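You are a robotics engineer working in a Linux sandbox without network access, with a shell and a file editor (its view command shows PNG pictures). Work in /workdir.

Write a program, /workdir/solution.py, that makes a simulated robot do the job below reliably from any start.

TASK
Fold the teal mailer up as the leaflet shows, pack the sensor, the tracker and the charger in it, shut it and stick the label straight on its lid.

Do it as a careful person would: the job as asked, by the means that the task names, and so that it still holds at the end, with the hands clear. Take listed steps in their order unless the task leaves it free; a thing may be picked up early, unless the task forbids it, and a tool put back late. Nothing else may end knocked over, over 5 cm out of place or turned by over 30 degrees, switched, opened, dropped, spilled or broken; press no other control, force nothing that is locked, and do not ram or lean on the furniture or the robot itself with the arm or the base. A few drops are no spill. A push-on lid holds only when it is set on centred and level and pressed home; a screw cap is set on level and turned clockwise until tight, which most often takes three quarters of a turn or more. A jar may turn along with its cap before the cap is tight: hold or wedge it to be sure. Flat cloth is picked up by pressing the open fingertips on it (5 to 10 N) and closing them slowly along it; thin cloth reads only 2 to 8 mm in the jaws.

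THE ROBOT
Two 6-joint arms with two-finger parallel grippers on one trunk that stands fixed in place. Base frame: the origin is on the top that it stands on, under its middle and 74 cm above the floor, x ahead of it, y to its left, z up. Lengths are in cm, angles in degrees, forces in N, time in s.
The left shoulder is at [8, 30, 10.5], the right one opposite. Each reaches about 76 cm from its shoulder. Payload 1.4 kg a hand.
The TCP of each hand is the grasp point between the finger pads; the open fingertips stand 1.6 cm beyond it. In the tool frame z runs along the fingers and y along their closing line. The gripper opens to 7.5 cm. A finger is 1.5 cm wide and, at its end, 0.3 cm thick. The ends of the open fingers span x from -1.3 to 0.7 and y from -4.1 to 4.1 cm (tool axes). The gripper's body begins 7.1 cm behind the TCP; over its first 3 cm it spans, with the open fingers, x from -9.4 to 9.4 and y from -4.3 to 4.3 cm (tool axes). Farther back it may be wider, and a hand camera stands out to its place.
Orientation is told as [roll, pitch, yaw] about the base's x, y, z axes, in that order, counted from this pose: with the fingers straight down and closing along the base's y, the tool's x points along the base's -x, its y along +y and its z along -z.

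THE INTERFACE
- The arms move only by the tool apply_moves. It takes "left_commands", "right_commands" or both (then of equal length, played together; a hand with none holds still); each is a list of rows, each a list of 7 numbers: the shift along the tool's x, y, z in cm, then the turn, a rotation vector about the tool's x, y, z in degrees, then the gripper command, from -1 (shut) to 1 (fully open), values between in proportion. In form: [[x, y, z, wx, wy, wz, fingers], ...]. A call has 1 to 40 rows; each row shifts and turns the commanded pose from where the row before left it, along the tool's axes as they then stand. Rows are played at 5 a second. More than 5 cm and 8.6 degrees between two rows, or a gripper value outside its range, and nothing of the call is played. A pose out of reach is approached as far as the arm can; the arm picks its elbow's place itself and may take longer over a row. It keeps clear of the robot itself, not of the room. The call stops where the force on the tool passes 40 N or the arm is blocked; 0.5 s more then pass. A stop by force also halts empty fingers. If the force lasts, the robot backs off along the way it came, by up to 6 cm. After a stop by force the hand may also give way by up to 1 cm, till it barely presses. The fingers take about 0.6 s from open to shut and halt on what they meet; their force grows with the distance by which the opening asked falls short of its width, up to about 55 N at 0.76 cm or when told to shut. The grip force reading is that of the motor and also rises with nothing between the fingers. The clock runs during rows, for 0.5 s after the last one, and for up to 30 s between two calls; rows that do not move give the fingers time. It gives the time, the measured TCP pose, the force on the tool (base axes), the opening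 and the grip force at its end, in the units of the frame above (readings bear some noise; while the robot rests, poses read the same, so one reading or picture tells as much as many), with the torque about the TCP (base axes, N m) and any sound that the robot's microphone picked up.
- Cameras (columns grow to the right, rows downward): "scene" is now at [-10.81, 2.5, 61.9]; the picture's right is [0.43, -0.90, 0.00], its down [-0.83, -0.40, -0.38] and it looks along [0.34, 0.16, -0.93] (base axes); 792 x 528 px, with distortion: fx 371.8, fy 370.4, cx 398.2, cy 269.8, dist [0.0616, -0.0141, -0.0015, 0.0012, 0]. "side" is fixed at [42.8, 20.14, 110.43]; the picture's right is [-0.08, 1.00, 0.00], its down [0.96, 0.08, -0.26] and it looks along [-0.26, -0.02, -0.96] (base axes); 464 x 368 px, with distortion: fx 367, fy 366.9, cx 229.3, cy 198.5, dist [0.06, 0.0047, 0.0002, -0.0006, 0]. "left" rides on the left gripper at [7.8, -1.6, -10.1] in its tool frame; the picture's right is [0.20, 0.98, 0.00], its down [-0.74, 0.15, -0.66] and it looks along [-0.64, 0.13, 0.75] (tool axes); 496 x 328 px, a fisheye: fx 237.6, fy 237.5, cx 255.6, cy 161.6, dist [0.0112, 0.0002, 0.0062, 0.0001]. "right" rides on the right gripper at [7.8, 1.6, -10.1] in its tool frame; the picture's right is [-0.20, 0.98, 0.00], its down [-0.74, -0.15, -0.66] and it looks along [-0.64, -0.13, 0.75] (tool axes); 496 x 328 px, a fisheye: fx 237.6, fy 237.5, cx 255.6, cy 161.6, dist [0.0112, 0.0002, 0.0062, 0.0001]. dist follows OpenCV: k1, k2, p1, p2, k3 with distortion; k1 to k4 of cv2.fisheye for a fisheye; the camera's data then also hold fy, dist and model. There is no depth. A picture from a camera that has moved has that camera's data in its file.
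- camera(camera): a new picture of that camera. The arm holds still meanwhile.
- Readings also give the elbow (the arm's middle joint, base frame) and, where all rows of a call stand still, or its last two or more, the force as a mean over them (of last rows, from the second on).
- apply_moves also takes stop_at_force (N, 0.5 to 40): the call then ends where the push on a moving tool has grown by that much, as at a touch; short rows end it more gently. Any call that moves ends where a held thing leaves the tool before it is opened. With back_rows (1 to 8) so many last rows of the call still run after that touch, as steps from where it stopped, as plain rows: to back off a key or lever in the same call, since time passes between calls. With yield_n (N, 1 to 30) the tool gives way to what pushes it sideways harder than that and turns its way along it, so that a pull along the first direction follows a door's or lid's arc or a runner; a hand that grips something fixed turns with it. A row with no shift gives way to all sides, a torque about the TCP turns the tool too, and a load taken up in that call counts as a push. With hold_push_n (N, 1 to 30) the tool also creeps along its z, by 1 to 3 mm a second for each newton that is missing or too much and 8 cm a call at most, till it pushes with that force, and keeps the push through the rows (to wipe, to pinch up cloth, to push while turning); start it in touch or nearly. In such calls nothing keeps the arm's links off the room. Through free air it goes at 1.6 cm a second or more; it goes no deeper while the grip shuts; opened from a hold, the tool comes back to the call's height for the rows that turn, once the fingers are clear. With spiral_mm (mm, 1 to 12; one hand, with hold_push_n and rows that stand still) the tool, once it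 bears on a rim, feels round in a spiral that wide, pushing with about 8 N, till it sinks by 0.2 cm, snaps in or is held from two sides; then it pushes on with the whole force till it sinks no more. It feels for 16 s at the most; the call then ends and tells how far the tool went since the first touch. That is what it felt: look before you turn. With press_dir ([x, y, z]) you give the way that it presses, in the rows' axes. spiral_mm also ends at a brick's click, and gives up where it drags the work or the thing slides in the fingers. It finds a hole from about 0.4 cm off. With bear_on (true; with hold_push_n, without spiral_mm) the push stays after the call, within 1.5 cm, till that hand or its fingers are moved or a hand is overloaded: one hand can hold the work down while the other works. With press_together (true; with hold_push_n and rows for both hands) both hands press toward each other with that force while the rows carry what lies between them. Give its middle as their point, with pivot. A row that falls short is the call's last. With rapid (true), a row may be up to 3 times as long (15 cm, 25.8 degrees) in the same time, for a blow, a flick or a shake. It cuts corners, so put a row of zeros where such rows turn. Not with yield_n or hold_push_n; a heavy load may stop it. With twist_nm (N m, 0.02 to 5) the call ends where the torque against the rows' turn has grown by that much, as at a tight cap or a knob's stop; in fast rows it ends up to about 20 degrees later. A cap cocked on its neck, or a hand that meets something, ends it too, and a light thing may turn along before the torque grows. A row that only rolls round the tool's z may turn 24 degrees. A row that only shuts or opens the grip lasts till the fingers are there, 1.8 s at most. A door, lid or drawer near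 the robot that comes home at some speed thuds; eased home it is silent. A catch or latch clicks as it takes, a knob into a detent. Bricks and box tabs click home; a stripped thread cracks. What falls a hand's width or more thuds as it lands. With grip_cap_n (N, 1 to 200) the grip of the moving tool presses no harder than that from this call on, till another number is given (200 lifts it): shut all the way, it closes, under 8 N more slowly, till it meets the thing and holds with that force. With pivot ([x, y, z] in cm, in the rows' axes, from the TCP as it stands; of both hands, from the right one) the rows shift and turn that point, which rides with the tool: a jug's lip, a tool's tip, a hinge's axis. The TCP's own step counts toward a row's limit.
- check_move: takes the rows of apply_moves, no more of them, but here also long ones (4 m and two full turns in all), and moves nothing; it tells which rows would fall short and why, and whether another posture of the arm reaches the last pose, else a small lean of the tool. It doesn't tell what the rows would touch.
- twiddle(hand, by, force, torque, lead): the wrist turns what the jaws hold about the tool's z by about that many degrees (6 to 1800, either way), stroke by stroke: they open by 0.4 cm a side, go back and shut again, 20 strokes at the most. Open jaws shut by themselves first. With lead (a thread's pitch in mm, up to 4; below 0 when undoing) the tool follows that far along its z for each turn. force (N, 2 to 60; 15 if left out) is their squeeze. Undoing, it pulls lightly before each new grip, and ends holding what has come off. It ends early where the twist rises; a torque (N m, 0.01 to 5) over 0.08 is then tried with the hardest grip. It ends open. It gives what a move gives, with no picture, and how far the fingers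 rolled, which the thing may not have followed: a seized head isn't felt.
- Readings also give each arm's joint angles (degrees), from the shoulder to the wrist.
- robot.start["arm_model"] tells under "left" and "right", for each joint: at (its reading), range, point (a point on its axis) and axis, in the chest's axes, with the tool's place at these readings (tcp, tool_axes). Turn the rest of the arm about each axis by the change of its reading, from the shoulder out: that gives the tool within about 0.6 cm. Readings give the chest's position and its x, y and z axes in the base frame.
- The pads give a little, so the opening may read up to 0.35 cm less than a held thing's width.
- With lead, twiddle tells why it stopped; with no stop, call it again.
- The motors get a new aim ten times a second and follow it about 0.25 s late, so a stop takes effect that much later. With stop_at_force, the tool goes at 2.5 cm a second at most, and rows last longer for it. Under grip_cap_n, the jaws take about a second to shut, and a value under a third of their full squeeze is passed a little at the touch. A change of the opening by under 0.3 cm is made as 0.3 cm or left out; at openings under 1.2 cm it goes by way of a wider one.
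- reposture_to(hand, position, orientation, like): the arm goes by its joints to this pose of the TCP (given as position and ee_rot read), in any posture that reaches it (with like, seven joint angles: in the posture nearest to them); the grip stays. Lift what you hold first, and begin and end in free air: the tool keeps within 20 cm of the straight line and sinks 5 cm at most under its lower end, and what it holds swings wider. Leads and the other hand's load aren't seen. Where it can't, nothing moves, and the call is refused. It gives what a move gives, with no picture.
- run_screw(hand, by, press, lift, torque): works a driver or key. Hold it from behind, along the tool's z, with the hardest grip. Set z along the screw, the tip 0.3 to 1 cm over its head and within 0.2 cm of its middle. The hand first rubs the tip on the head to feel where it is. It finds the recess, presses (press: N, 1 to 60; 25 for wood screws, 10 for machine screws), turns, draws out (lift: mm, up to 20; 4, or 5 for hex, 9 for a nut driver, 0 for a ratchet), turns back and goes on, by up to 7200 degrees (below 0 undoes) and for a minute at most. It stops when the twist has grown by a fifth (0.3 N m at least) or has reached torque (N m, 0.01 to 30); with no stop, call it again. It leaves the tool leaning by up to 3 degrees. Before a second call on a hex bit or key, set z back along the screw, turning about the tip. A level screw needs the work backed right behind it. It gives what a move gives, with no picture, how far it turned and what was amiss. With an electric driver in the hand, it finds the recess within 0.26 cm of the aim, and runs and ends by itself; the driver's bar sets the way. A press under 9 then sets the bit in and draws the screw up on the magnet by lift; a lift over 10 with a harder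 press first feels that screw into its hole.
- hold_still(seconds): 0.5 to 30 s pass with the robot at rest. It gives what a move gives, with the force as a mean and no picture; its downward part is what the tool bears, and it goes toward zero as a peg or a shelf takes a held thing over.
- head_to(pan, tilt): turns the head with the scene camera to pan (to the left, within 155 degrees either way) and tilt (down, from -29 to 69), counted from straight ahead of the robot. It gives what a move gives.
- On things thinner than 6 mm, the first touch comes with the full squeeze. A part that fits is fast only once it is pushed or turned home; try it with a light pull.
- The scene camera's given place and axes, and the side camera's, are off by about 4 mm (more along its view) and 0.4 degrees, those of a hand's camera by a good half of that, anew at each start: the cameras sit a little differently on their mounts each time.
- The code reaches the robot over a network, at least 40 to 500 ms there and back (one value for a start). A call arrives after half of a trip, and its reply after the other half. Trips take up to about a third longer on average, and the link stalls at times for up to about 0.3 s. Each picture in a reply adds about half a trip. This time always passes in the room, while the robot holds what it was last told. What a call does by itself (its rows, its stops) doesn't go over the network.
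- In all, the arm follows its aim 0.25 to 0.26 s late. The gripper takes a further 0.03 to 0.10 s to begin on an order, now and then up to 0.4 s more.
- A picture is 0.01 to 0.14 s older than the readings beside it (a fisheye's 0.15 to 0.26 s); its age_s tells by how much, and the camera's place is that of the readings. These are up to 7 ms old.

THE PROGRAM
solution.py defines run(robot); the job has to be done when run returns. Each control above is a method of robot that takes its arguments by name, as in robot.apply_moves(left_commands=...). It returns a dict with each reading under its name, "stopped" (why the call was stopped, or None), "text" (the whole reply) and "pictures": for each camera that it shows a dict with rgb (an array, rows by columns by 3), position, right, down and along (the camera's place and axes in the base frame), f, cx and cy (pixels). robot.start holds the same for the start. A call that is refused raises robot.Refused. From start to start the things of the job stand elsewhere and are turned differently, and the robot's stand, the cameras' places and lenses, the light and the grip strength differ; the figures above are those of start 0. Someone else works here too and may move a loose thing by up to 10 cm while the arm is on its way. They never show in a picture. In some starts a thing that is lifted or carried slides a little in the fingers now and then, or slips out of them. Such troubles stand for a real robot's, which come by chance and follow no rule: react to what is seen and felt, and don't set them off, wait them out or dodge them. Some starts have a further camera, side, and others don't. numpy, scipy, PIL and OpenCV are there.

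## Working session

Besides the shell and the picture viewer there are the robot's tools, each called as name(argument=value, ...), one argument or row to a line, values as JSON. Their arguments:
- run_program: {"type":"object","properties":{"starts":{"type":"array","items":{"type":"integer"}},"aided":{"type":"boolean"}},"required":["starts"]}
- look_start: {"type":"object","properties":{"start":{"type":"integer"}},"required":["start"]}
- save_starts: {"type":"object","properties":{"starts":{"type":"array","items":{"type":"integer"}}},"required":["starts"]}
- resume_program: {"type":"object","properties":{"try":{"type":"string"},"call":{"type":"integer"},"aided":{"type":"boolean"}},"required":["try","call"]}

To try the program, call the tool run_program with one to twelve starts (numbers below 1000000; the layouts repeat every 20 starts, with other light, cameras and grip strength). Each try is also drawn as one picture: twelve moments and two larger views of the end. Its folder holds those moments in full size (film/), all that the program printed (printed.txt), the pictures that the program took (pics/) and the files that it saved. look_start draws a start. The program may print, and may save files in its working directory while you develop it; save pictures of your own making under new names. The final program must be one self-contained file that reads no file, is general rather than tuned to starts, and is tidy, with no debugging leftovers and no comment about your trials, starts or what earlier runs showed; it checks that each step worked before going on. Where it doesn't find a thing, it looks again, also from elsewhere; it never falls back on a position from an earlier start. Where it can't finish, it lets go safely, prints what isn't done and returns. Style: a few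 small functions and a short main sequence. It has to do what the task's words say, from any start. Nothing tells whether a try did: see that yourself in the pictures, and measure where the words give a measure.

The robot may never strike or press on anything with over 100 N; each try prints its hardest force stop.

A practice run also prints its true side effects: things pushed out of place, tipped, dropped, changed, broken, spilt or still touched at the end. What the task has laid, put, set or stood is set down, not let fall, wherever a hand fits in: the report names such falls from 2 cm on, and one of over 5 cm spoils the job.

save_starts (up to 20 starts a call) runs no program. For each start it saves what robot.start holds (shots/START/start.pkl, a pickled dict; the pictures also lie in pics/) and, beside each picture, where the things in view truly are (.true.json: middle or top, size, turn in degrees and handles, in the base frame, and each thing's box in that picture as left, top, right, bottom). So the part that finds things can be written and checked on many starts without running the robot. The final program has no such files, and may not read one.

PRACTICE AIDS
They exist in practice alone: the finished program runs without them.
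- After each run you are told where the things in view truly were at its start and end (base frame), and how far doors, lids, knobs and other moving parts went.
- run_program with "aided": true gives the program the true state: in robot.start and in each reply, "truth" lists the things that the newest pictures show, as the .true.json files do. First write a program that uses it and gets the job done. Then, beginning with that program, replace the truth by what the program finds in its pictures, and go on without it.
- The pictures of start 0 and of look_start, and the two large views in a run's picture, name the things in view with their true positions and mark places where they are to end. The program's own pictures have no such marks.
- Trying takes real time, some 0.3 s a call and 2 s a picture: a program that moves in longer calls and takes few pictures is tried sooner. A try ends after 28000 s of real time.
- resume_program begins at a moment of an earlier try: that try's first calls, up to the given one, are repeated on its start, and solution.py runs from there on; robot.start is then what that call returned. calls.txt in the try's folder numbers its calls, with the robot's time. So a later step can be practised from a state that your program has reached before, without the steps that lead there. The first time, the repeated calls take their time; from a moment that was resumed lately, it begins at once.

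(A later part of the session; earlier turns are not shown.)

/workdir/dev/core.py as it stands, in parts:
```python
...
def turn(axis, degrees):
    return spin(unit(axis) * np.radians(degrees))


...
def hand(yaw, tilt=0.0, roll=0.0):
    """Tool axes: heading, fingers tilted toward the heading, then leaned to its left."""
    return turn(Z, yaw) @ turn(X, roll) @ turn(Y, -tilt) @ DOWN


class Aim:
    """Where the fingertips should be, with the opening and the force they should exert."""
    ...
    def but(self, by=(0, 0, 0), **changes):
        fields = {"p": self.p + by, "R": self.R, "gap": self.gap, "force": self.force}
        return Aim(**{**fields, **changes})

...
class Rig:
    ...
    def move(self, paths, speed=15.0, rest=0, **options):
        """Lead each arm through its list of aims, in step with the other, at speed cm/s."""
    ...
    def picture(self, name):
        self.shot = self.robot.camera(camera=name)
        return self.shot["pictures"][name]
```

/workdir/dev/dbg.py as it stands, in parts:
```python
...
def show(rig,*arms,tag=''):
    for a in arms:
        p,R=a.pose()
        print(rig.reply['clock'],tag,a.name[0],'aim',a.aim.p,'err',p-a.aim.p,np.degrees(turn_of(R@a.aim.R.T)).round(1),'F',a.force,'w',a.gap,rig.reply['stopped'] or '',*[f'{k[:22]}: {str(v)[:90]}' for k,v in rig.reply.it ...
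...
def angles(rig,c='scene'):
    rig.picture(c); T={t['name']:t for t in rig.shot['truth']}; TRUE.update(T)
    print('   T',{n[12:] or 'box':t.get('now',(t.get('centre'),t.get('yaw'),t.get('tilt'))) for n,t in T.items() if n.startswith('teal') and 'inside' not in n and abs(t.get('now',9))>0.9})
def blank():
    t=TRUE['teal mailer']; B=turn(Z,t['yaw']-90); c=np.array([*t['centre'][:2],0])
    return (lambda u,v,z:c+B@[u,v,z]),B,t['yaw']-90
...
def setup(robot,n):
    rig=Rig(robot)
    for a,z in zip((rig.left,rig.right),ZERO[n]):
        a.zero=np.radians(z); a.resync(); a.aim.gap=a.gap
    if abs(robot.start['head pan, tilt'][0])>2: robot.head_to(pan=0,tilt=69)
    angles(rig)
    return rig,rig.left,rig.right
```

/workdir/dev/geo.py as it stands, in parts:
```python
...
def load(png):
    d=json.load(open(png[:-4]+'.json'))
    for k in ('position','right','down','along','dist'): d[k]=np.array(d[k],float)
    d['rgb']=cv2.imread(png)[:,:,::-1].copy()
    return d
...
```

View /workdir/start0/pics/000_scene.png

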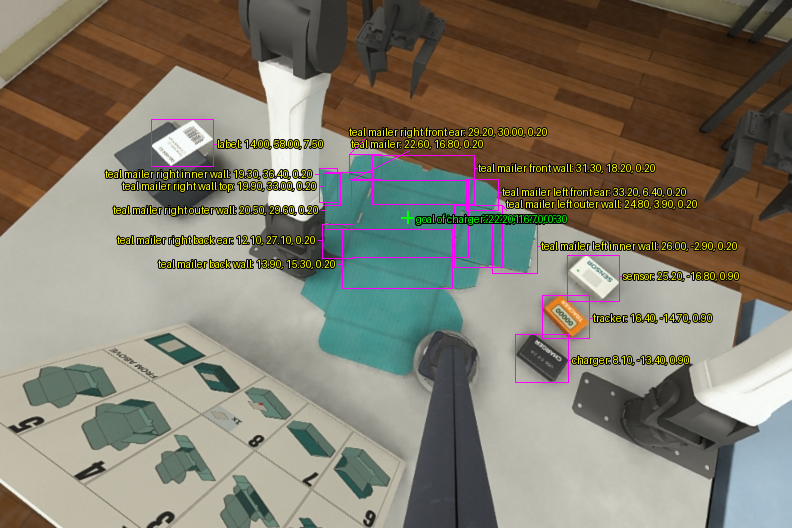

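```bash
cd /workdir; ls -lt view | head -50; cat runs/012_start11/printed.txt | tail -40; cat shots/11/pics/000_scene.true.json | head -150 | tr -d '\n ' ; ls shots/11 shots/11/pics
```

```text
total 6644
-rw-r--r-- 1 agent agent 1768676 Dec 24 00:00 m1.png
-rw-r--r-- 1 agent agent 2429493 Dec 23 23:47 m2.png
-rw-r--r-- 1 agent agent 1349098 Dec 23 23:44 b1.png
-rw-r--r-- 1 agent agent 1245426 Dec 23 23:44 leaf.png
   T {'box': ([25.8, 9.1, 0.2], 92.0, 0)}
11.3  l aim [31.89 12.31  5.3 ] err [0.02 0.15 0.02] [ 0.3 -0.3  0.2] F [8.7 2.1 1.2] w 0.0 
   T {'box': ([25.6, 9.1, 0.2], 93.0, 0), 'front wall': 84.0}
   T {'box': ([25.6, 9.1, 0.2], 93.0, 0), 'front wall': 41.8}
17.5  r aim [18.27  9.84  0.3 ] err [-0.64 -0.95 -0.24] [-2.2  0.6  0.3] F [ 1.1 -1.  25.5] w 5.9 
21.3  l aim [29.81 12.24  4.88] err [ 0.7   0.21 -0.56] [ 0.3 -1.8 -0.2] F [11.   2.7  0.5] w 0.0 
   T {'box': ([25.6, 9.1, 0.2], 93.0, 0), 'front wall': 107.0}
   T {'box': ([25.6, 9.1, 0.2], 93.0, 0), 'front wall': 56.1}
28.2  l aim [28.34 12.19  4.08] err [ 0.33  0.06 -0.03] [ 0.2 -1.1 -0.2] F [8.7 1.2 4. ] w 0.0 
   T {'box': ([25.6, 9.1, 0.2], 93.0, 0), 'front wall': 135.1, 'right front ear': -1.2}
   T {'box': ([25.6, 9.1, 0.2], 93.0, 0), 'front wall': 69.7, 'right front ear': -1.4}
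36.1  l aim [27.23 12.15  2.83] err [ 2.22 -0.39  0.25] [-1.8 -5.7  0.2] F [8.9 1.8 5.6] w 0.0 
   T {'box': ([25.5, 9.1, 0.2], 93.0, 0), 'front wall': 136.5, 'right front ear': -4.0}
   T {'box': ([25.5, 9.1, 0.2], 93.0, 0), 'front wall': 76.7, 'right front ear': -1.1}
45.3  l aim [26.61 12.13  1.27] err [ 4.3  -0.9   0.59] [ -3.1 -10.6   0.1] F [6.9 1.8 9.1] w 0.0 
   T {'box': ([25.5, 9.1, 0.2], 93.0, 0), 'front wall': 121.7, 'right front ear': -1.3}
   T {'box': ([25.5, 9.1, 0.2], 93.0, 0), 'front wall': 79.0, 'right front ear': -1.3}
   T {'box': ([25.5, 9.1, 0.2], 93.0, 0), 'front wall': 79.0, 'right front ear': -1.3}
{"time_s":0.0,"things":[{"name":"tealmailer","centre":[25.8,9.1,0.2],"size":[19.6,11.3,0.3],"yaw":92.0,"tilt":0,"foot_top_z":[0.0,0.3],"box":[371,173,481,247]},{"name":"sensor","centre":[24.7,-21.1,0.9],"size":[7.0,4.5,1.8],"yaw":88.0,"tilt":0,"foot_top_z":[0.0,1.8],"box":[559,239,606,274]},{"name":"tealmailerinside","top":[25.4,9.1,0.3],"size":[15.2,8.6],"yaw":92.0},{"name":"tracker","centre":[13.4,-19.8,0.9],"size":[6.2,4.0,1.7],"yaw":118.0,"tilt":0,"foot_top_z":[0.0,1.7],"box":[542,296,587,325]},{"name":"charger","centre":[1.3,-14.4,0.9],"size":[6.6,4.4,1.8],"yaw":87.0,"tilt":0,"foot_top_z":[0.0,1.8],"box":[496,347,544,388]},{"name":"label","centre":[13.2,53.2,7.5],"size":[6.0,8.5,0.0],"yaw":119.0,"tilt":0,"foot_top_z":[7.4,7.6],"box":[155,153,194,198]},{"name":"tealmailerrightfrontear","centre":[34.1,21.3,0.2],"handles":[[33.7,23.3,0.2]],"moves":"turns","axis":[1.0,0.03,0.0],"pivot":[34.4,18.8,0.2],"now":-0.0,"shut_open":[90.0,0.0],"box":[367,148,398,174]},{"name":"tealmailerrightinnerwall","centre":[25.3,29.0,0.2],"handles":[[25.2,31.3,0.2]],"moves":"turns","axis":[1.0,0.03,0.0],"pivot":[25.3,25.9,0.2],"now":0.0,"shut_open":[90.0,0.0],"box":[310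,160,357,210]},{"name":"tealmailerrightwalltop","centre":[25.4,25.6,0.2],"moves":"turns","axis":[1.0,0.03,0.0],"pivot":[25.4,25.2,0.2],"now":0.0,"shut_open":[90.0,0.0],"box":[338,166,360,211]},{"name":"tealmailerrightouterwall","centre":[25.5,22.1,0.2],"moves":"turns","axis":[1.0,0.03,0.0],"pivot":[25.6,18.9,0.2],"now":-0.0,"shut_open":[90.0,0.0],"box":[340,165,389,220]},{"name":"tealmailerfrontwall","centre":[34.6,9.3,0.2],"moves":"turns","axis":[0.03,-1.0,0.0],"pivot":[31.5,9.3,0.2],"now":-0.0,"shut_open":[90.0,0.0],"box":[390,150,487,197]},{"name":"tealmailerleftinnerwall","centre":[26.4,-10.8,0.2],"handles":[[26.5,-13.1,0.2]],"moves":"turns","axis":[-1.0,-0.03,0.0],"pivot":[26.3,-7.7,0.2],"now":0.0,"shut_open":[90.0,0.0],"box":[504,207,547,263]},{"name":"tealmailerrightbackear","centre":[16.8,20.8,0.2],"handles":[[17.2,22.8,0.2]],"moves":"turns","axis":[1.0,0.03,0.0],"pivot":[16.7,18.3,0.2],"now":0.0,"shut_open":[90.0,0.0],"box":[340,215,372,247]},{"name":"tealmailerleftwalltop","centre":[26.3,-7.4,0.2],"moves":"turns","axis":[-1.0,-0.03,0.0],"pivot":[26.3,-7.0,0.2],"now":0.0,"shut_open":[90.0,0.0],"box":[501,206,515,255]},{"name":"tealmailerleftfrontear","centre":[34.8,-2.6,0.2],"handles":[[34.5,-4.6,0.2]],"moves":"turns","axis":[-1.0,-0.03,0.0],"pivot":[35.0,-0.1,0.2],"now":-0.0,"shut_open":[90.0,0.0],"box":[480,173,510,202]},{"name":"tealmailerleftouterwall","centre":[26.2,-3.9,0.2],"moves":"turns","axis":[-1.0,-0.03,0.0],"pivot":[26.1,-0.7,0.2],"now":-0.0,"shut_open":[90.0,0.0],"box":[468,197,513,256]}]}shots/11:
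pics
start.pkl

shots/11/pics:
000_left.json
000_left.png
000_left.true.json
000_right.json
000_right.png
000_right.true.json
000_scene.json
000_scene.png
000_scene.true.json
000_side.json
000_side.png
000_side.true.json
```

View /workdir/view/leaf.png

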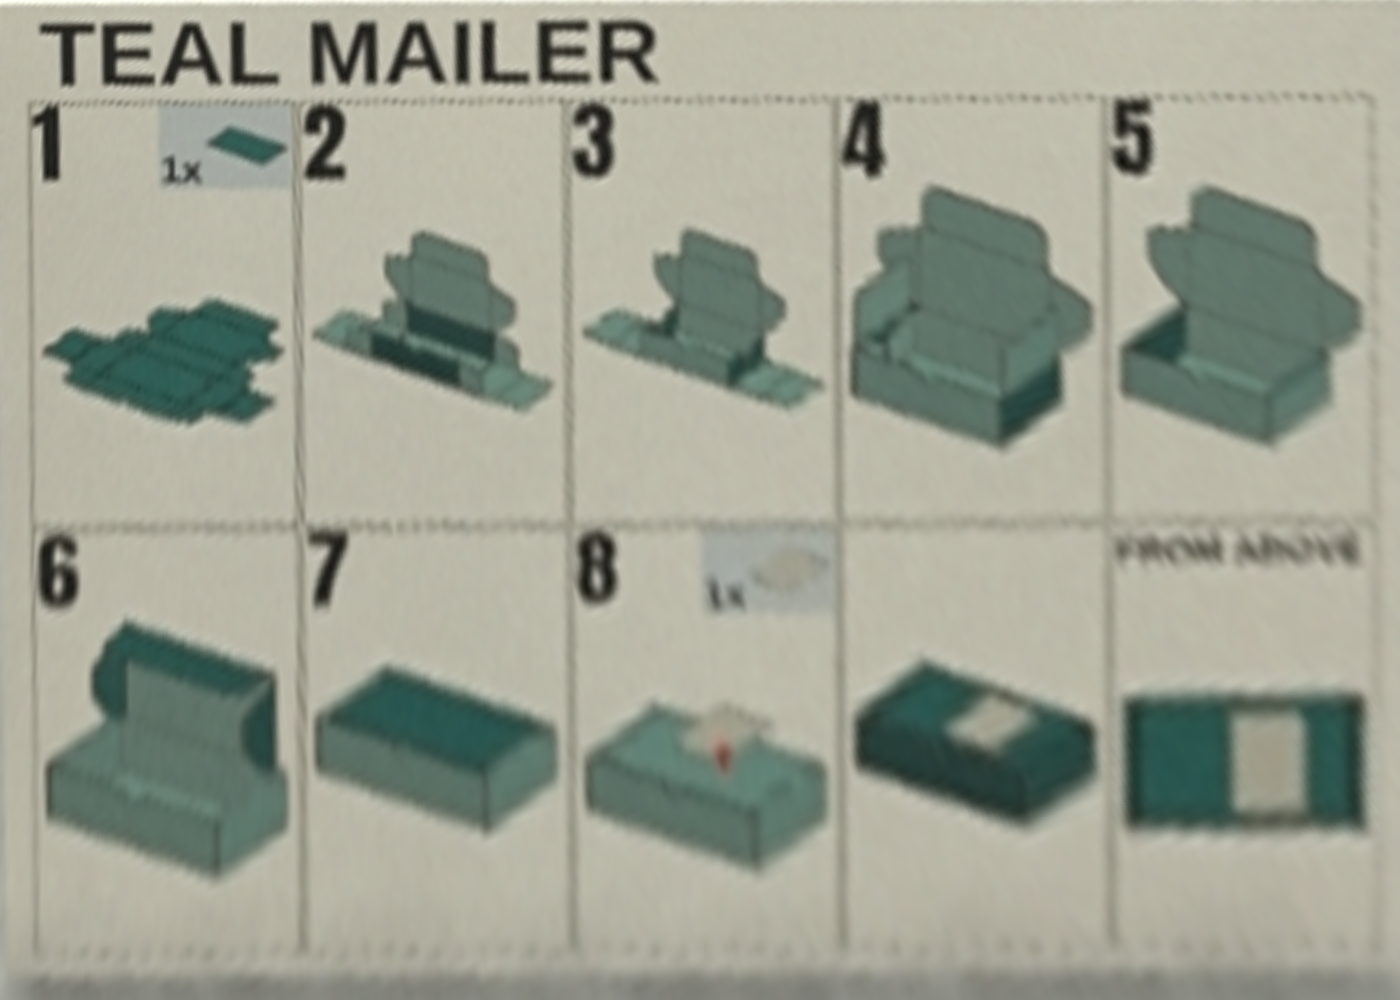

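View /workdir/view/b1.png

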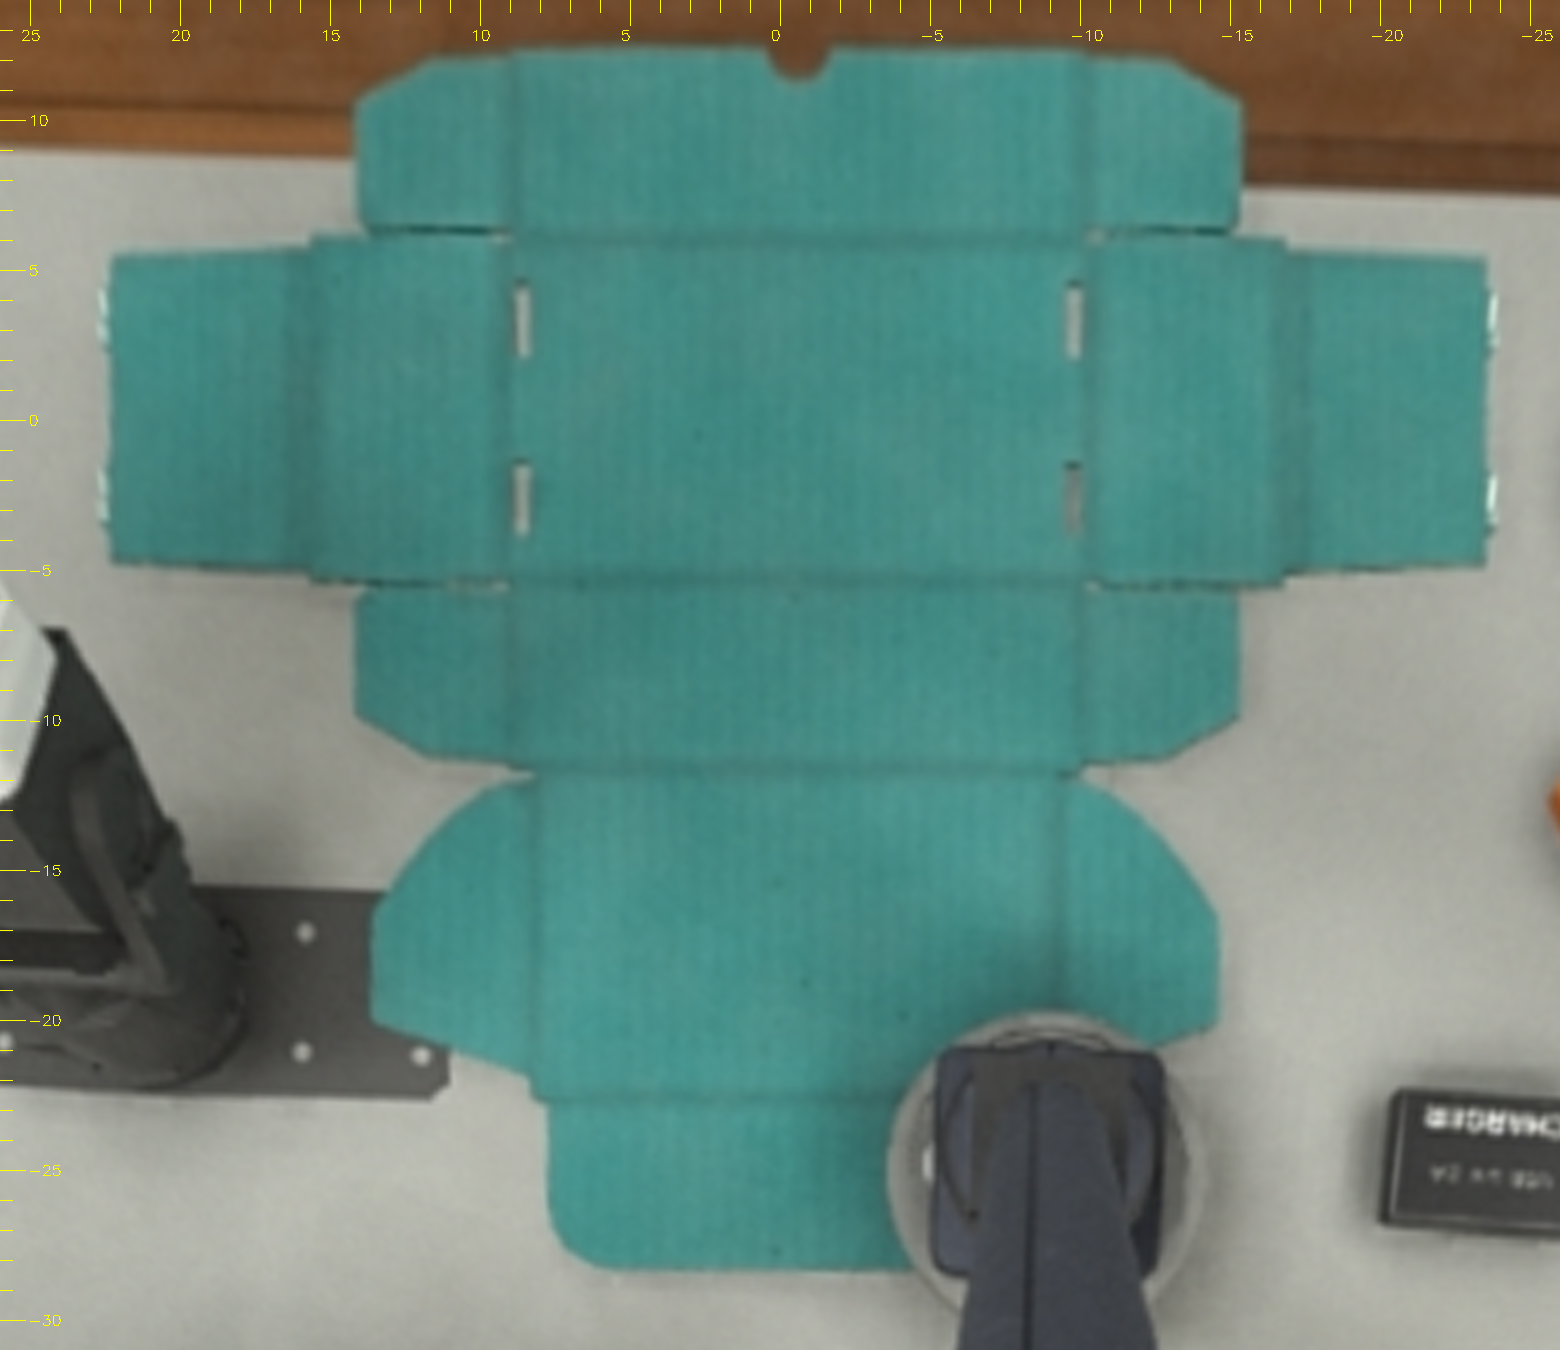

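```bash
cd /workdir; ls runs/012_start11 runs/012_start11/film runs/012_start11/pics; cat dev/flat.py dev/geo.py; python3 - <<'E'
import json
for i in range(20):
    T={t['name']:t for t in json.load(open(f'shots/{i}/pics/000_scene.true.json'))['things']}
    try: T.update({t['name']:t for t in json.load(open(f'shots/{i}/pics/000_side.true.json'))['things']})
    except Exception as e: pass
    print(i,*[(n[:5],T[n]['centre'][:2],T[n]['yaw']) for n in ('teal mailer','sensor','tracker','charger','label') if n in T])
E
```

```text
runs/012_start11:
calls.txt
film
film.png
pics
printed.txt
solution.py

runs/012_start11/film:
00_0s.png
01_7s.png
02_11s.png
03_21s.png
04_24s.png
05_28s.png
06_36s.png
07_36s.png
08_45s.png
09_49s.png
10_60s.png
11_60s.png

runs/012_start11/pics:
000_left.json
000_left.png
000_right.json
000_right.png
000_scene.json
000_scene.png
000_side.json
000_side.png
002_scene.json
002_scene.png
007_scene.json
007_scene.png
009_scene.json
009_scene.png
014_scene.json
014_scene.png
016_scene.json
016_scene.png
018_scene.json
018_scene.png
020_scene.json
020_scene.png
023_scene.json
023_scene.png
025_scene.json
025_scene.png
028_scene.json
028_scene.png
030_scene.json
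030_scene.png
033_scene.json
033_scene.png
034_left.json
034_left.png
035_right.json
035_right.png
036_side.json
036_side.png
from geo import *
from scipy.optimize import least_squares
from scipy.ndimage import map_coordinates
HALF=[(11.93,1.05),(11.93,9.48),(11.75,9.6),(11.7,12.2),(10.25,14.6),(6.0,14.6),(5.65,14.6),(5.65,16.12),(5.35,16.3),(5.05,23.0),(-5.05,23.0),(-5.35,16.3),(-5.65,16.12),(-5.65,14.6),(-6.0,14.6),(-10.25,14.6),(-11.7,12.2),(-11.75,9.6),(-11.95,8.9),(-12.3,9.6),(-13.0,11.0),(-14.6,12.6),(-16.9,14.1),(-20.4,14.1),(-22.2,8.8),(-23.0,8.65),(-23.0,8.3),(-26.6,8.3),(-27.6,8.0),(-28.35,7.3),(-28.65,6.3)]
OUT=np.array(HALF+[(u,-v) for u,v in HALF[::-1]])
def samples(step=0.5):
    P=[];N=[]
    for a,b in zip(OUT,np.roll(OUT,-1,0)):
        L=np.linalg.norm(b-a)
        if L<1.5 or (a[0]>11.9 and abs(a[1])<1.1 and abs(b[1])<1.1): continue
        d=(b-a)/L
        for s in np.arange(0.4,L-0.3,step): P.append(a+d*s); N.append([d[1],-d[0]])
    return np.array(P),np.array(N)
SP,SN=samples()
def teal(rgb):
    f=cv2.GaussianBlur(rgb.astype(np.float32),(0,0),0.7)
    return np.minimum(f[...,1],f[...,2]+15)-f[...,0],f.max(2)
def edges(pic,P,Q,w,t,val):
    a,b=project(pic,P),project(pic,Q); n=b-a; n/=np.linalg.norm(n,axis=1,keepdims=True)
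    s=np.arange(-w-3,w+3.01,0.5); X=a[:,None]+s[None,:,None]*n[:,None]
    pr=map_coordinates(t,[X[...,1],X[...,0]],order=1,cval=np.nan); pv=map_coordinates(val,[X[...,1],X[...,0]],order=1,cval=0)
    g=pr[:,:-4]-pr[:,4:]; g=np.nan_to_num(g,nan=-9)[:,4:-4]
    k=g.argmax(1); i=np.arange(len(P)); kk=k+6
    ok=(g[i,k]>12)&(pr[i,kk-5]>25)&(pr[i,kk+5]<0.4*pr[i,kk-5])&(pv[i,kk+6]>55)&(k>0)&(k<g.shape[1]-1)
    k1=np.clip(k,1,g.shape[1]-2); den=g[i,k1-1]-2*g[i,k1]+g[i,k1+1]
    d=s[kk]+0.25*(g[i,k1-1]-g[i,k1+1])/np.where(den<0,den,-1e9)
    return a+d[:,None]*n,n,ok
def moved(pic,x):
    R=Rot.from_rotvec(x[3:]).as_matrix(); q=dict(pic); q['position']=pic['position']+x[:3]
    for k in ('right','down','along'): q[k]=R@pic[k]
    return q
def fitcam(pic,c,yaw):
    B=Rot.from_rotvec([0,0,np.radians(yaw)]).as_matrix()
    P=np.c_[SP,np.full(len(SP),0.3)]@B.T+[c[0],c[1],0]; Q=P+0.1*np.c_[SN,0*SN[:,0]]@B.T
    t,val=teal(pic['rgb']); x=np.zeros(6)
    for w in (30,20,12,6,3,3):
        q=moved(pic,x); e,n,ok=edges(q,P,Q,w,t,val); ok&=(P-q['position'])@q['along']>1
        f=lambda x:np.r_[((project(moved(pic,x),P[ok])-e[ok])*n[ok]).sum(1),x[:3]*0.3,x[3:]*5]
        r=least_squares(f,x,loss='cauchy',f_scale=w/5); x=r.x
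    return x,ok.sum(),np.median(np.abs(r.fun)),project(moved(pic,x),P),ok
import json, pickle, numpy as np, cv2
from scipy.spatial.transform import Rotation as Rot
def load(png):
    d=json.load(open(png[:-4]+'.json'))
    for k in ('position','right','down','along','dist'): d[k]=np.array(d[k],float)
    d['rgb']=cv2.imread(png)[:,:,::-1].copy()
    return d
def project(pic,P):
    P=np.asarray(P,float)-pic['position']
    x,y,z=P@pic['right'],P@pic['down'],P@pic['along']
    k=pic['dist']
    if pic['model']=='fisheye':
        r=np.hypot(x,y)+1e-12; t=np.arctan2(r,z)
        s=t*(1+k[0]*t**2+k[1]*t**4+k[2]*t**6+k[3]*t**8)/r
        u,v=x*s,y*s
    else:
        z=np.maximum(z,1e-3); x,y=x/z,y/z; r2=np.minimum(x*x+y*y,2.5)
        s=1+k[0]*r2+k[1]*r2**2+k[4]*r2**3
        u=x*s+2*k[2]*x*y+k[3]*(r2+2*x*x); v=y*s+k[2]*(r2+2*y*y)+2*k[3]*x*y
    return np.stack([pic['f']*u+pic['cx'],pic['fy']*v+pic['cy']],-1)
def ray(pic,uv):
    uv=np.asarray(uv,float).reshape(-1,1,2)
    K=np.array([[pic['f'],0,pic['cx']],[0,pic['fy'],pic['cy']],[0,0,1]])
    if pic['model']=='fisheye': n=cv2.fisheye.undistortPoints(uv,K,pic['dist'][:4].reshape(4,1))
    else: n=cv2.undistortPoints(uv,K,pic['dist'])
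    n=n.reshape(-1,2)
    d=n[:,:1]*pic['right']+n[:,1:]*pic['down']+pic['along']
    return d/np.linalg.norm(d,axis=1,keepdims=True)
def onplane(pic,uv,z=0):
    d=ray(pic,uv); return pic['position']+d*((z-pic['position'][2])/d[:,2:])
def plane_view(pic,origin,eu,ev,nu,nv,interp=cv2.INTER_CUBIC):
    u,v=np.meshgrid(np.arange(nu),np.arange(nv))
    P=np.asarray(origin)+u[...,None]*np.asarray(eu)+v[...,None]*np.asarray(ev)
    m=project(pic,P).astype(np.float32)
    return cv2.remap(pic['rgb'],m[...,0],m[...,1],interp)
def truth(i):
    T={}
    for c in ['scene','side','left','right']:
        try:
            for t in json.load(open(f'/workdir/shots/{i}/pics/000_{c}.true.json'))['things']: T[t['name']]=t
        except FileNotFoundError: pass
    return T
0 ('teal ', [22.6, 16.8], 100.0) ('senso', [25.2, -16.8], 68.0) ('track', [16.4, -14.7], 64.0) ('charg', [8.1, -13.4], 76.0) ('label', [14.0, 58.0], 71.0)
1 ('teal ', [21.6, 13.9], 114.0) ('senso', [26.7, -15.4], 102.0) ('track', [13.2, -17.1], 92.0) ('charg', [6.2, -15.3], 102.0) ('label', [9.0, 60.7], 99.0)
2 ('teal ', [19.9, 12.6], 69.0) ('senso', [22.1, -22.8], 82.0) ('track', [14.3, -18.1], 56.0) ('charg', [1.8, -13.3], 132.0) ('label', [11.5, 49.9], 62.0)
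3 ('teal ', [23.0, 18.9], 84.0) ('senso', [24.0, -12.9], 67.0) ('track', [11.5, -12.6], 77.0) ('charg', [2.4, -13.5], 102.0) ('label', [4.3, 49.1], 64.0)
4 ('teal ', [22.8, 17.2], 83.0) ('senso', [26.7, -13.6], 115.0) ('track', [13.5, -13.5], 80.0) ('charg', [4.4, -9.0], 90.0) ('label', [-1.4, 56.8], 100.0)
5 ('teal ', [20.9, 21.1], 89.0) ('senso', [22.9, -8.3], 99.0) ('track', [13.7, -9.1], 117.0) ('charg', [3.3, -13.0], 123.0) ('label', [5.5, 50.1], 108.0)
6 ('teal ', [23.1, 20.3], 111.0) ('senso', [22.5, -16.7], 109.0) ('track', [13.1, -9.2], 58.0) ('charg', [4.2, -13.1], 77.0) ('label', [13.8, 54.4], 126.0)
7 ('teal ', [17.1, 16.6], 87.0) ('senso', [26.5, -7.6], 92.0) ('track', [15.0, -15.1], 79.0) ('charg', [0.7, -12.3], 131.0) ('label', [10.2, 59.8], 126.0)
8 ('teal ', [24.9, 21.1], 95.0) ('senso', [23.3, -8.0], 101.0) ('track', [14.2, -15.3], 48.0) ('charg', [13.4, -0.5], 131.0) ('label', [3.2, 50.4], 85.0)
9 ('teal ', [20.6, 16.5], 113.0) ('senso', [27.3, -13.9], 128.0) ('track', [17.7, -15.9], 77.0) ('charg', [3.1, -14.0], 117.0) ('label', [16.9, 51.1], 88.0)
10 ('teal ', [23.6, 23.1], 96.0) ('senso', [23.2, -17.6], 116.0) ('track', [14.3, -10.1], 104.0) ('charg', [3.5, -11.0], 114.0) ('label', [2.0, 48.1], 85.0)
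11 ('teal ', [25.8, 9.1], 92.0) ('senso', [24.7, -21.1], 88.0) ('track', [13.4, -19.8], 118.0) ('charg', [1.3, -14.4], 87.0) ('label', [13.2, 53.2], 119.0)
12 ('teal ', [21.9, 18.1], 119.0) ('senso', [22.1, -15.2], 74.0) ('track', [13.0, -16.4], 87.0) ('charg', [3.3, -10.4], 64.0) ('label', [14.9, 51.8], 59.0)
13 ('teal ', [22.9, 23.3], 99.0) ('senso', [13.6, -3.0], 76.0) ('track', [19.8, -13.6], 101.0) ('charg', [5.4, -13.5], 108.0) ('label', [9.3, 58.4], 89.0)
14 ('teal ', [23.5, 13.0], 101.0) ('senso', [26.9, -18.1], 127.0) ('track', [17.2, -13.2], 103.0) ('charg', [7.6, -14.6], 119.0) ('label', [3.7, 45.2], 58.0)
15 ('teal ', [19.3, 23.1], 102.0) ('senso', [24.6, -13.9], 71.0) ('track', [15.6, -9.8], 90.0) ('charg', [7.4, -7.8], 101.0) ('label', [7.7, 57.5], 51.0)
16 ('teal ', [24.6, 16.6], 85.0) ('senso', [26.8, -14.4], 126.0) ('track', [16.7, -15.7], 87.0) ('charg', [7.0, -9.6], 128.0) ('label', [-0.7, 49.0], 57.0)
17 ('teal ', [21.2, 16.1], 100.0) ('senso', [28.4, -13.7], 85.0) ('track', [12.0, -10.0], 80.0) ('charg', [4.0, -14.8], 74.0) ('label', [9.1, 49.6], 72.0)
18 ('teal ', [21.7, 17.7], 119.0) ('senso', [27.8, -10.9], 96.0) ('track', [20.3, -13.6], 99.0) ('charg', [3.3, -13.9], 69.0) ('label', [19.6, 56.1], 70.0)
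19 ('teal ', [21.4, 17.8], 63.0) ('senso', [22.4, -6.0], 99.0) ('track', [24.0, -15.1], 115.0) ('charg', [7.7, -10.0], 86.0) ('label', [8.6, 51.9], 65.0)
```

```bash
cd /workdir; cat > dev/exp.py <<'E'
def run(robot):
    rig,L,R=setup(robot,11); W,B,yaw=blank()
    def press(arm,p,Rm,gap=7.5,f=15):
        a=Aim(p,Rm,gap)
        rig.move({arm:[arm.aim.but(force=0*Z),arm.aim.but(by=3*Z,force=0*Z),a.but(by=3*Z)]}); rig.move({arm:[a,a.but(force=-f*Z)]},speed=6)
    # drag and twist
    press(R,W(-4,-2,0.3),hand(yaw+90,15),f=6); show(rig,R)
    a=R.aim
    rig.move({R:a.but(by=(3.5,0,0),force=(2,0,-6))},speed=5); show(rig,R); angles(rig)
    a=R.aim.but(force=-6*Z)
    rig.move({R:[a,a.but(R=turn(Z,-12)@a.R)]},speed=5); show(rig,R); angles(rig)
    rig.move({R:[a]},speed=5); angles(rig)
    W,B,yaw=blank()
    press(R,W(-6,0,0.3),hand(yaw+90,35),f=18); show(rig,R)
    Hl=hand(yaw-90,45,-25)
    def arc(a,r,f=0,fr=0,H=Hl,off=0.55):
        a=np.radians(a); rad=B@[np.cos(a),0,np.sin(a)]; tan=B@[-np.sin(a),0,np.cos(a)]
        return Aim(W(5.65,3,0.3)+r*rad-off*tan,H,force=f*tan-fr*rad)
    H2=hand(yaw-90,35,0)
    rig.move({L:[arc(0,5.3,H=H2,off=-5),arc(0,5.3,H=H2,off=-0.5)]})
    for lo in (-15,-40):
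        rig.move({L:[arc(lo/2,5.3,-2,H=H2,off=0),arc(lo,5.3,-3,H=H2,off=0)]},speed=5,rest=1); show(rig,L); angles(rig)
    rig.move({L:[arc(0,5.3,H=H2,off=-3),arc(0,8.5,off=-3)]}); angles(rig); W,B,yaw=blank()
    rig.move({L:[arc(-25,8)]})
    rig.move({L:[arc(-25,6.5),arc(-10,6.4,1,3),arc(10,6.4,3,3),arc(20,6.2,4,2),arc(30,5.8,4,1),arc(45,5.3,4),arc(60,5.2,4),arc(75,5.2,5),arc(90,5.2,5),arc(105,5.2,6,off=.4),arc(120,5.2,6.5,off=.4),arc(135,5.2,7,off=.4)]},speed=6,rest=1); show(rig,L); angles(rig)
    for top in (150,165,180):
        rig.move({L:[arc(top-7,5.3,8,off=.2),arc(top,5.3,9,off=.2)]},speed=5,rest=1); show(rig,L); angles(rig)
    rig.move({L:[arc(a,5.2,f) for a,f in((165,6),(150,4),(135,3),(120,2),(105,1),(90,0),(70,0))]},speed=8); angles(rig)
    # edge lift of the +v side
    W,B,yaw=blank()
    H=hand(yaw+90,-10,-15)
    rig.move({L:[L.aim.but(by=8*Z),Aim(W(4,20,9),hand(0,10)),Aim(W(1,24.5,4),H)]})
    def side(a,r,f=0,fr=0):
        a=np.radians(a); rad=B@[0,np.cos(a),np.sin(a)]; tan=B@[0,-np.sin(a),np.cos(a)]
        return Aim(W(0,9.82,0)+r*rad,H,force=f*tan-fr*rad)
    rig.move({L:[side(0,14.8),side(0,14.8,-2)]},speed=5); show(rig,L)
    rig.move({L:[side(0,13.8,-2,1),side(0,13.8,-1,6)]},speed=3,rest=1); show(rig,L); angles(rig)
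    for a in (5,15,30):
        rig.move({L:[side(a,13.8,a/20,6)]},speed=4,rest=1); show(rig,L); angles(rig)
    rig.picture('left'); rig.picture('side')
    rig.move({L:[side(30,16)]},speed=6,rest=1); angles(rig)
E
cat dev/core.py dev/dbg.py dev/exp.py > solution.py
```

```text
(no output)
```

run_program(
  starts=[11],
  aided=true,
)

```text
start 11: the program ran to its end; ended at 54 s after 44 calls; force stops 0; side effects: kit mailer is still touched; kit mailer back is still touched; picture: runs/013_start11/film.png
truly, at the start (base frame, cm): teal mailer middle [25.8, 9.1, 0.2], turned 92.0 degrees; sensor middle [24.7, -21.1, 0.9], turned 88.0 degrees; teal mailer inside top [25.4, 9.1, 0.3], turned 92.0 degrees; tracker middle [13.4, -19.8, 0.9], turned 118.0 degrees; charger middle [1.3, -14.4, 0.9], turned 87.0 degrees; label middle [13.2, 53.2, 7.5], turned 119.0 degrees; teal mailer right front ear middle [34.1, 21.3, 0.2], turned to -0.0 degrees (shut 90.0, open 0.0); teal mailer right inner wall middle [25.3, 29.0, 0.2], turned to 0.0 degrees (shut 90.0, open 0.0); teal mailer right wall top middle [25.4, 25.6, 0.2], turned to 0.0 degrees (shut 90.0, open 0.0); teal mailer right outer wall middle [25.5, 22.1, 0.2], turned to -0.0 degrees (shut 90.0, open 0.0); teal mailer front wall middle [34.6, 9.3, 0.2], turned to -0.0 degrees (shut 90.0, open 0.0); teal mailer left inner wall middle [26.4, -10.8, 0.2], turned to 0.0 degrees (shut 90.0, open 0.0); teal mailer right back ear middle [16.8, 20.8, 0.2], turned to 0.0 degrees (shut 90.0, open 0.0); teal mailer left wall top middle [26.3, -7.4, 0.2], turned to 0.0 degrees (shut 90.0, open 0.0); teal mailer left front ear middle [34.8, -2.6, 0.2], turned to -0.0 degrees (shut 90.0,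 open 0.0); teal mailer left outer wall middle [26.2, -3.9, 0.2], turned to -0.0 degrees (shut 90.0, open 0.0)
truly, at the end (base frame, cm): teal mailer middle [27.5, 10.1, 0.2], turned 96.0 degrees; sensor middle [24.7, -21.1, 0.9], turned 88.0 degrees; teal mailer inside top [27.1, 10.0, 0.3], turned 96.0 degrees; tracker middle [13.4, -19.8, 0.9], turned 118.0 degrees; charger middle [1.3, -14.4, 0.9], turned 87.0 degrees; label middle [13.2, 53.2, 7.5], turned 119.0 degrees; teal mailer back wall middle [18.7, 9.1, 0.2], turned to -0.0 degrees (shut 90.0, open 0.0); teal mailer left back ear middle [20.2, -2.8, 0.2], turned to 0.8 degrees (shut 90.0, open 0.0); teal mailer right inner wall middle [25.3, 29.8, 0.2], turned to -0.0 degrees (shut 90.0, open 0.0); teal mailer lid middle [10.2, 8.2, 0.2], turned to 0.0 degrees (shut 90.0, open 0.0); teal mailer front wall middle [33.7, 10.7, 3.2], turned to 79.6 degrees (shut 90.0, open 0.0); teal mailer right wall top middle [25.7, 26.4, 0.2], turned to -0.0 degrees (shut 90.0, open 0.0); teal mailer left outer wall middle [28.9, -2.9, 0.2], turned to 0.1 degrees (shut 90.0, open 0.0); teal mailer right back ear middle [17.6, 21.0, 0.2], turned to 0.3 degrees (shut 90.0, open 0.0); teal mailer right outer wall middle [26.1, 23.0, 0.2], turned to 0.0 degrees (shut 90.0, open 0.0); teal mailer left lid wing middle [11.3, -2.8, 0.2], turned to 0.5 degrees (shut 90.0, open 0.0)
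truly, parts that move: teal mailer right front ear turns from 90 (shut) to 0 (open) degrees: -0 at the start, -18.6 to 1.2 on the way, -5.6 at the end; teal mailer right inner wall turns from 90 (shut) to 0 (open) degrees: 0 at the start, 0 to 0 on the way, -0 at the end; teal mailer right wall top turns from 90 (shut) to 0 (open) degrees: 0 at the start, 0 to 0 on the way, -0 at the end; teal mailer right outer wall turns from 90 (shut) to 0 (open) degrees: -0 at the start, -0 to 0.1 on the way, 0 at the end; teal mailer front wall turns from 90 (shut) to 0 (open) degrees: -0 at the start, -43.5 to 143.4 on the way, 79.6 at the end; teal mailer left inner wall turns from 90 (shut) to 0 (open) degrees: 0 at the start, 0 to 0 on the way, 0 at the end; teal mailer right back ear turns from 90 (shut) to 0 (open) degrees: 0 at the start, 0 to 0.3 on the way, 0.3 at the end; teal mailer left wall top turns from 90 (shut) to 0 (open) degrees: 0 at the start, 0 to 0 on the way, -0 at the end
 [3.  5.  8.5] w 7.51 
   T {'box': ([28.1, 9.2, 0.2], 92.0, 0)}
   T {'box': ([28.1, 9.2, 0.2], 92.0, 0)}
14.3  r aim [22.1   8.99  0.3 ] err [-0.64 -0.76 -0.27] [-1.9  1.   0.3] F [-0.2 -0.9 22.5] w 7.51 
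19.5  l aim [38.76 12.57 -1.07] err [-0.51 -0.02  0.66] [-0.1  0.6 -0.1] F [-0.3  1.6  9.7] w 0.0 
   T {'box': ([28.2, 9.4, 0.3], 92.0, 1), 'front wall': -24.9}
21.0  l aim [37.7  12.54 -3.11] err [ 0.78 -0.5   0.7 ] [-1.6 -2.1 -0.2] F [3.  0.9 7.8] w 0.0 
   T {'box': ([28.4, 9.4, 0.3], 92.0, 1), 'back wall': 1.1, 'front wall': -43.5, 'right front ear': 1.1}
   T {'box': ([28.4, 9.4, 0.2], 92.0, 1), 'front wall': -18.8, 'right front ear': 1.2}
30.3  l aim [30.55 12.48  4.26] err [-0.16 -0.18  0.44] [-0.8  0.4  0.1] F [9.6 1.3 6.5] w 0.0 
   T {'box': ([28.3, 9.4, 0.2], 92.0, 0), 'front wall': 140.1, 'right front ear': -9.9, 'left front ear': -9.9}
31.7  l aim [29.45 12.44  3.12] err [ 1.44 -0.66  0.63] [-2.7 -4.1  0.2] F [9.4 2.4 8.8] w 0.0 
   T {'box': ([28.3, 9.4, 0.2], 92.0, 0), 'front wall': 143.4, 'right front ear': -18.6, 'left front ear': -18.6}
33.0  l aim [28.88 12.42  1.86] err [ 3.84 -0.91  0.56] [ -3.5 -10.2   0.1] F [ 8.6  1.  10.2] w 0.0 
   T {'box': ([28.3, 9.4, 0.2], 92.0, 0), 'front wall': 141.2, 'right front ear': -15.8, 'left front ear': -15.8}
34.4  l aim [28.65 12.41  0.5 ] err [ 5.49 -0.9   0.41] [ -2.9 -13.9  -0.1] F [ 6.6  0.7 12.2] w 0.0 
   T {'box': ([28.3, 9.4, 0.2], 92.0, 0), 'front wall': 114.3, 'right front ear': -5.6, 'left front ear': -5.6}
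   T {'box': ([27.5, 10.0, 0.2], 96.0, 0), 'front wall': 79.6, 'right front ear': -5.6}
45.6  l aim [24.93 34.49  0.  ] err [-0.44 -0.36 -0.05] [-0.9  1.1 -0.2] F [ 0.3 -0.1  6.6] w 0.0 
47.0  l aim [25.03 33.49  0.  ] err [-0.75 -1.81  0.14] [-3.7  1.  -1.1] F [0.8 3.2 1.7] w 0.0 
   T {'box': ([27.5, 10.1, 0.2], 96.0, 0), 'front wall': 79.6, 'right front ear': -5.6}
48.3  l aim [25.04 33.44  1.2 ] err [-1.4  -2.47  0.16] [-5.5  2.3 -1. ] F [-2.  -0.4 -2.9] w 0.0 
   T {'box': ([27.5, 10.1, 0.2], 96.0, 0), 'front wall': 79.6, 'right front ear': -5.6}
50.1  l aim [25.08 33.02  3.57] err [-1.37 -2.4   0.2 ] [-5.6  2.1 -0.8] F [-0.4  0.6 -3.1] w 0.0 
   T {'box': ([27.5, 10.1, 0.2], 96.0, 0), 'front wall': 79.6, 'right front ear': -5.6}
52.1  l aim [25.22 31.65  6.9 ] err [-1.34 -2.34  0.15] [-5.7  2.  -1.4] F [-1.   0.5 -3.1] w 0.0 
   T {'box': ([27.5, 10.1, 0.2], 96.0, 0), 'front wall': 79.6, 'right front ear': -5.6}
   T {'box': ([27.5, 10.1, 0.2], 96.0, 0), 'front wall': 79.6}
```

```bash
cd /workdir; cat runs/013_start11/printed.txt | head -12; ls runs/013_start11/film runs/013_start11/pics | tr '\n' ' '
```

```text
   T {'box': ([25.8, 9.1, 0.2], 92.0, 0)}
6.7  r aim [21.87  6.96  0.3 ] err [-0.41 -0.28  0.29] [-0.8  0.5  0.4] F [ 0.8  2.3 12.6] w 7.49 
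8.1  r aim [25.37  6.96  0.3 ] err [-0.38 -0.29  0.27] [-0.5  0.3 -0. ] F [-6.9 -4.8  7. ] w 7.49 
   T {'box': ([28.1, 9.2, 0.2], 92.0, 0)}
9.4  r aim [25.37  6.96  0.3 ] err [-0.15  0.09  0.34] [0.3 0.1 2.7] F [3.  5.  8.5] w 7.51 
   T {'box': ([28.1, 9.2, 0.2], 92.0, 0)}
   T {'box': ([28.1, 9.2, 0.2], 92.0, 0)}
14.3  r aim [22.1   8.99  0.3 ] err [-0.64 -0.76 -0.27] [-1.9  1.   0.3] F [-0.2 -0.9 22.5] w 7.51 
19.5  l aim [38.76 12.57 -1.07] err [-0.51 -0.02  0.66] [-0.1  0.6 -0.1] F [-0.3  1.6  9.7] w 0.0 
   T {'box': ([28.2, 9.4, 0.3], 92.0, 1), 'front wall': -24.9}
21.0  l aim [37.7  12.54 -3.11] err [ 0.78 -0.5   0.7 ] [-1.6 -2.1 -0.2] F [3.  0.9 7.8] w 0.0 
   T {'box': ([28.4, 9.4, 0.3], 92.0, 1), 'back wall': 1.1, 'front wall': -43.5, 'right front ear': 1.1}
runs/013_start11/film: 00_0s.png 01_7s.png 02_10s.png 03_18s.png 04_21s.png 05_30s.png 06_32s.png 07_35s.png 08_44s.png 09_48s.png 10_52s.png 11_54s.png  runs/013_start11/pics: 000_left.json 000_left.png 000_right.json 000_right.png 000_scene.json 000_scene.png 000_side.json 000_side.png 002_scene.json 002_scene.png 007_scene.json 007_scene.png 009_scene.json 009_scene.png 011_scene.json 011_scene.png 017_scene.json 017_scene.png 019_scene.json 019_scene.png 021_scene.json 021_scene.png 025_scene.json 025_scene.png 027_scene.json 027_scene.png 029_scene.json 029_scene.png 031_scene.json 031_scene.png 033_scene.json 033_scene.png 038_scene.json 038_scene.png 040_scene.json 040_scene.png 042_scene.json 042_scene.png 044_scene.json 044_scene.png 045_left.json 045_left.png 046_side.json 046_side.png 048_scene.json 048_scene.png 
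```

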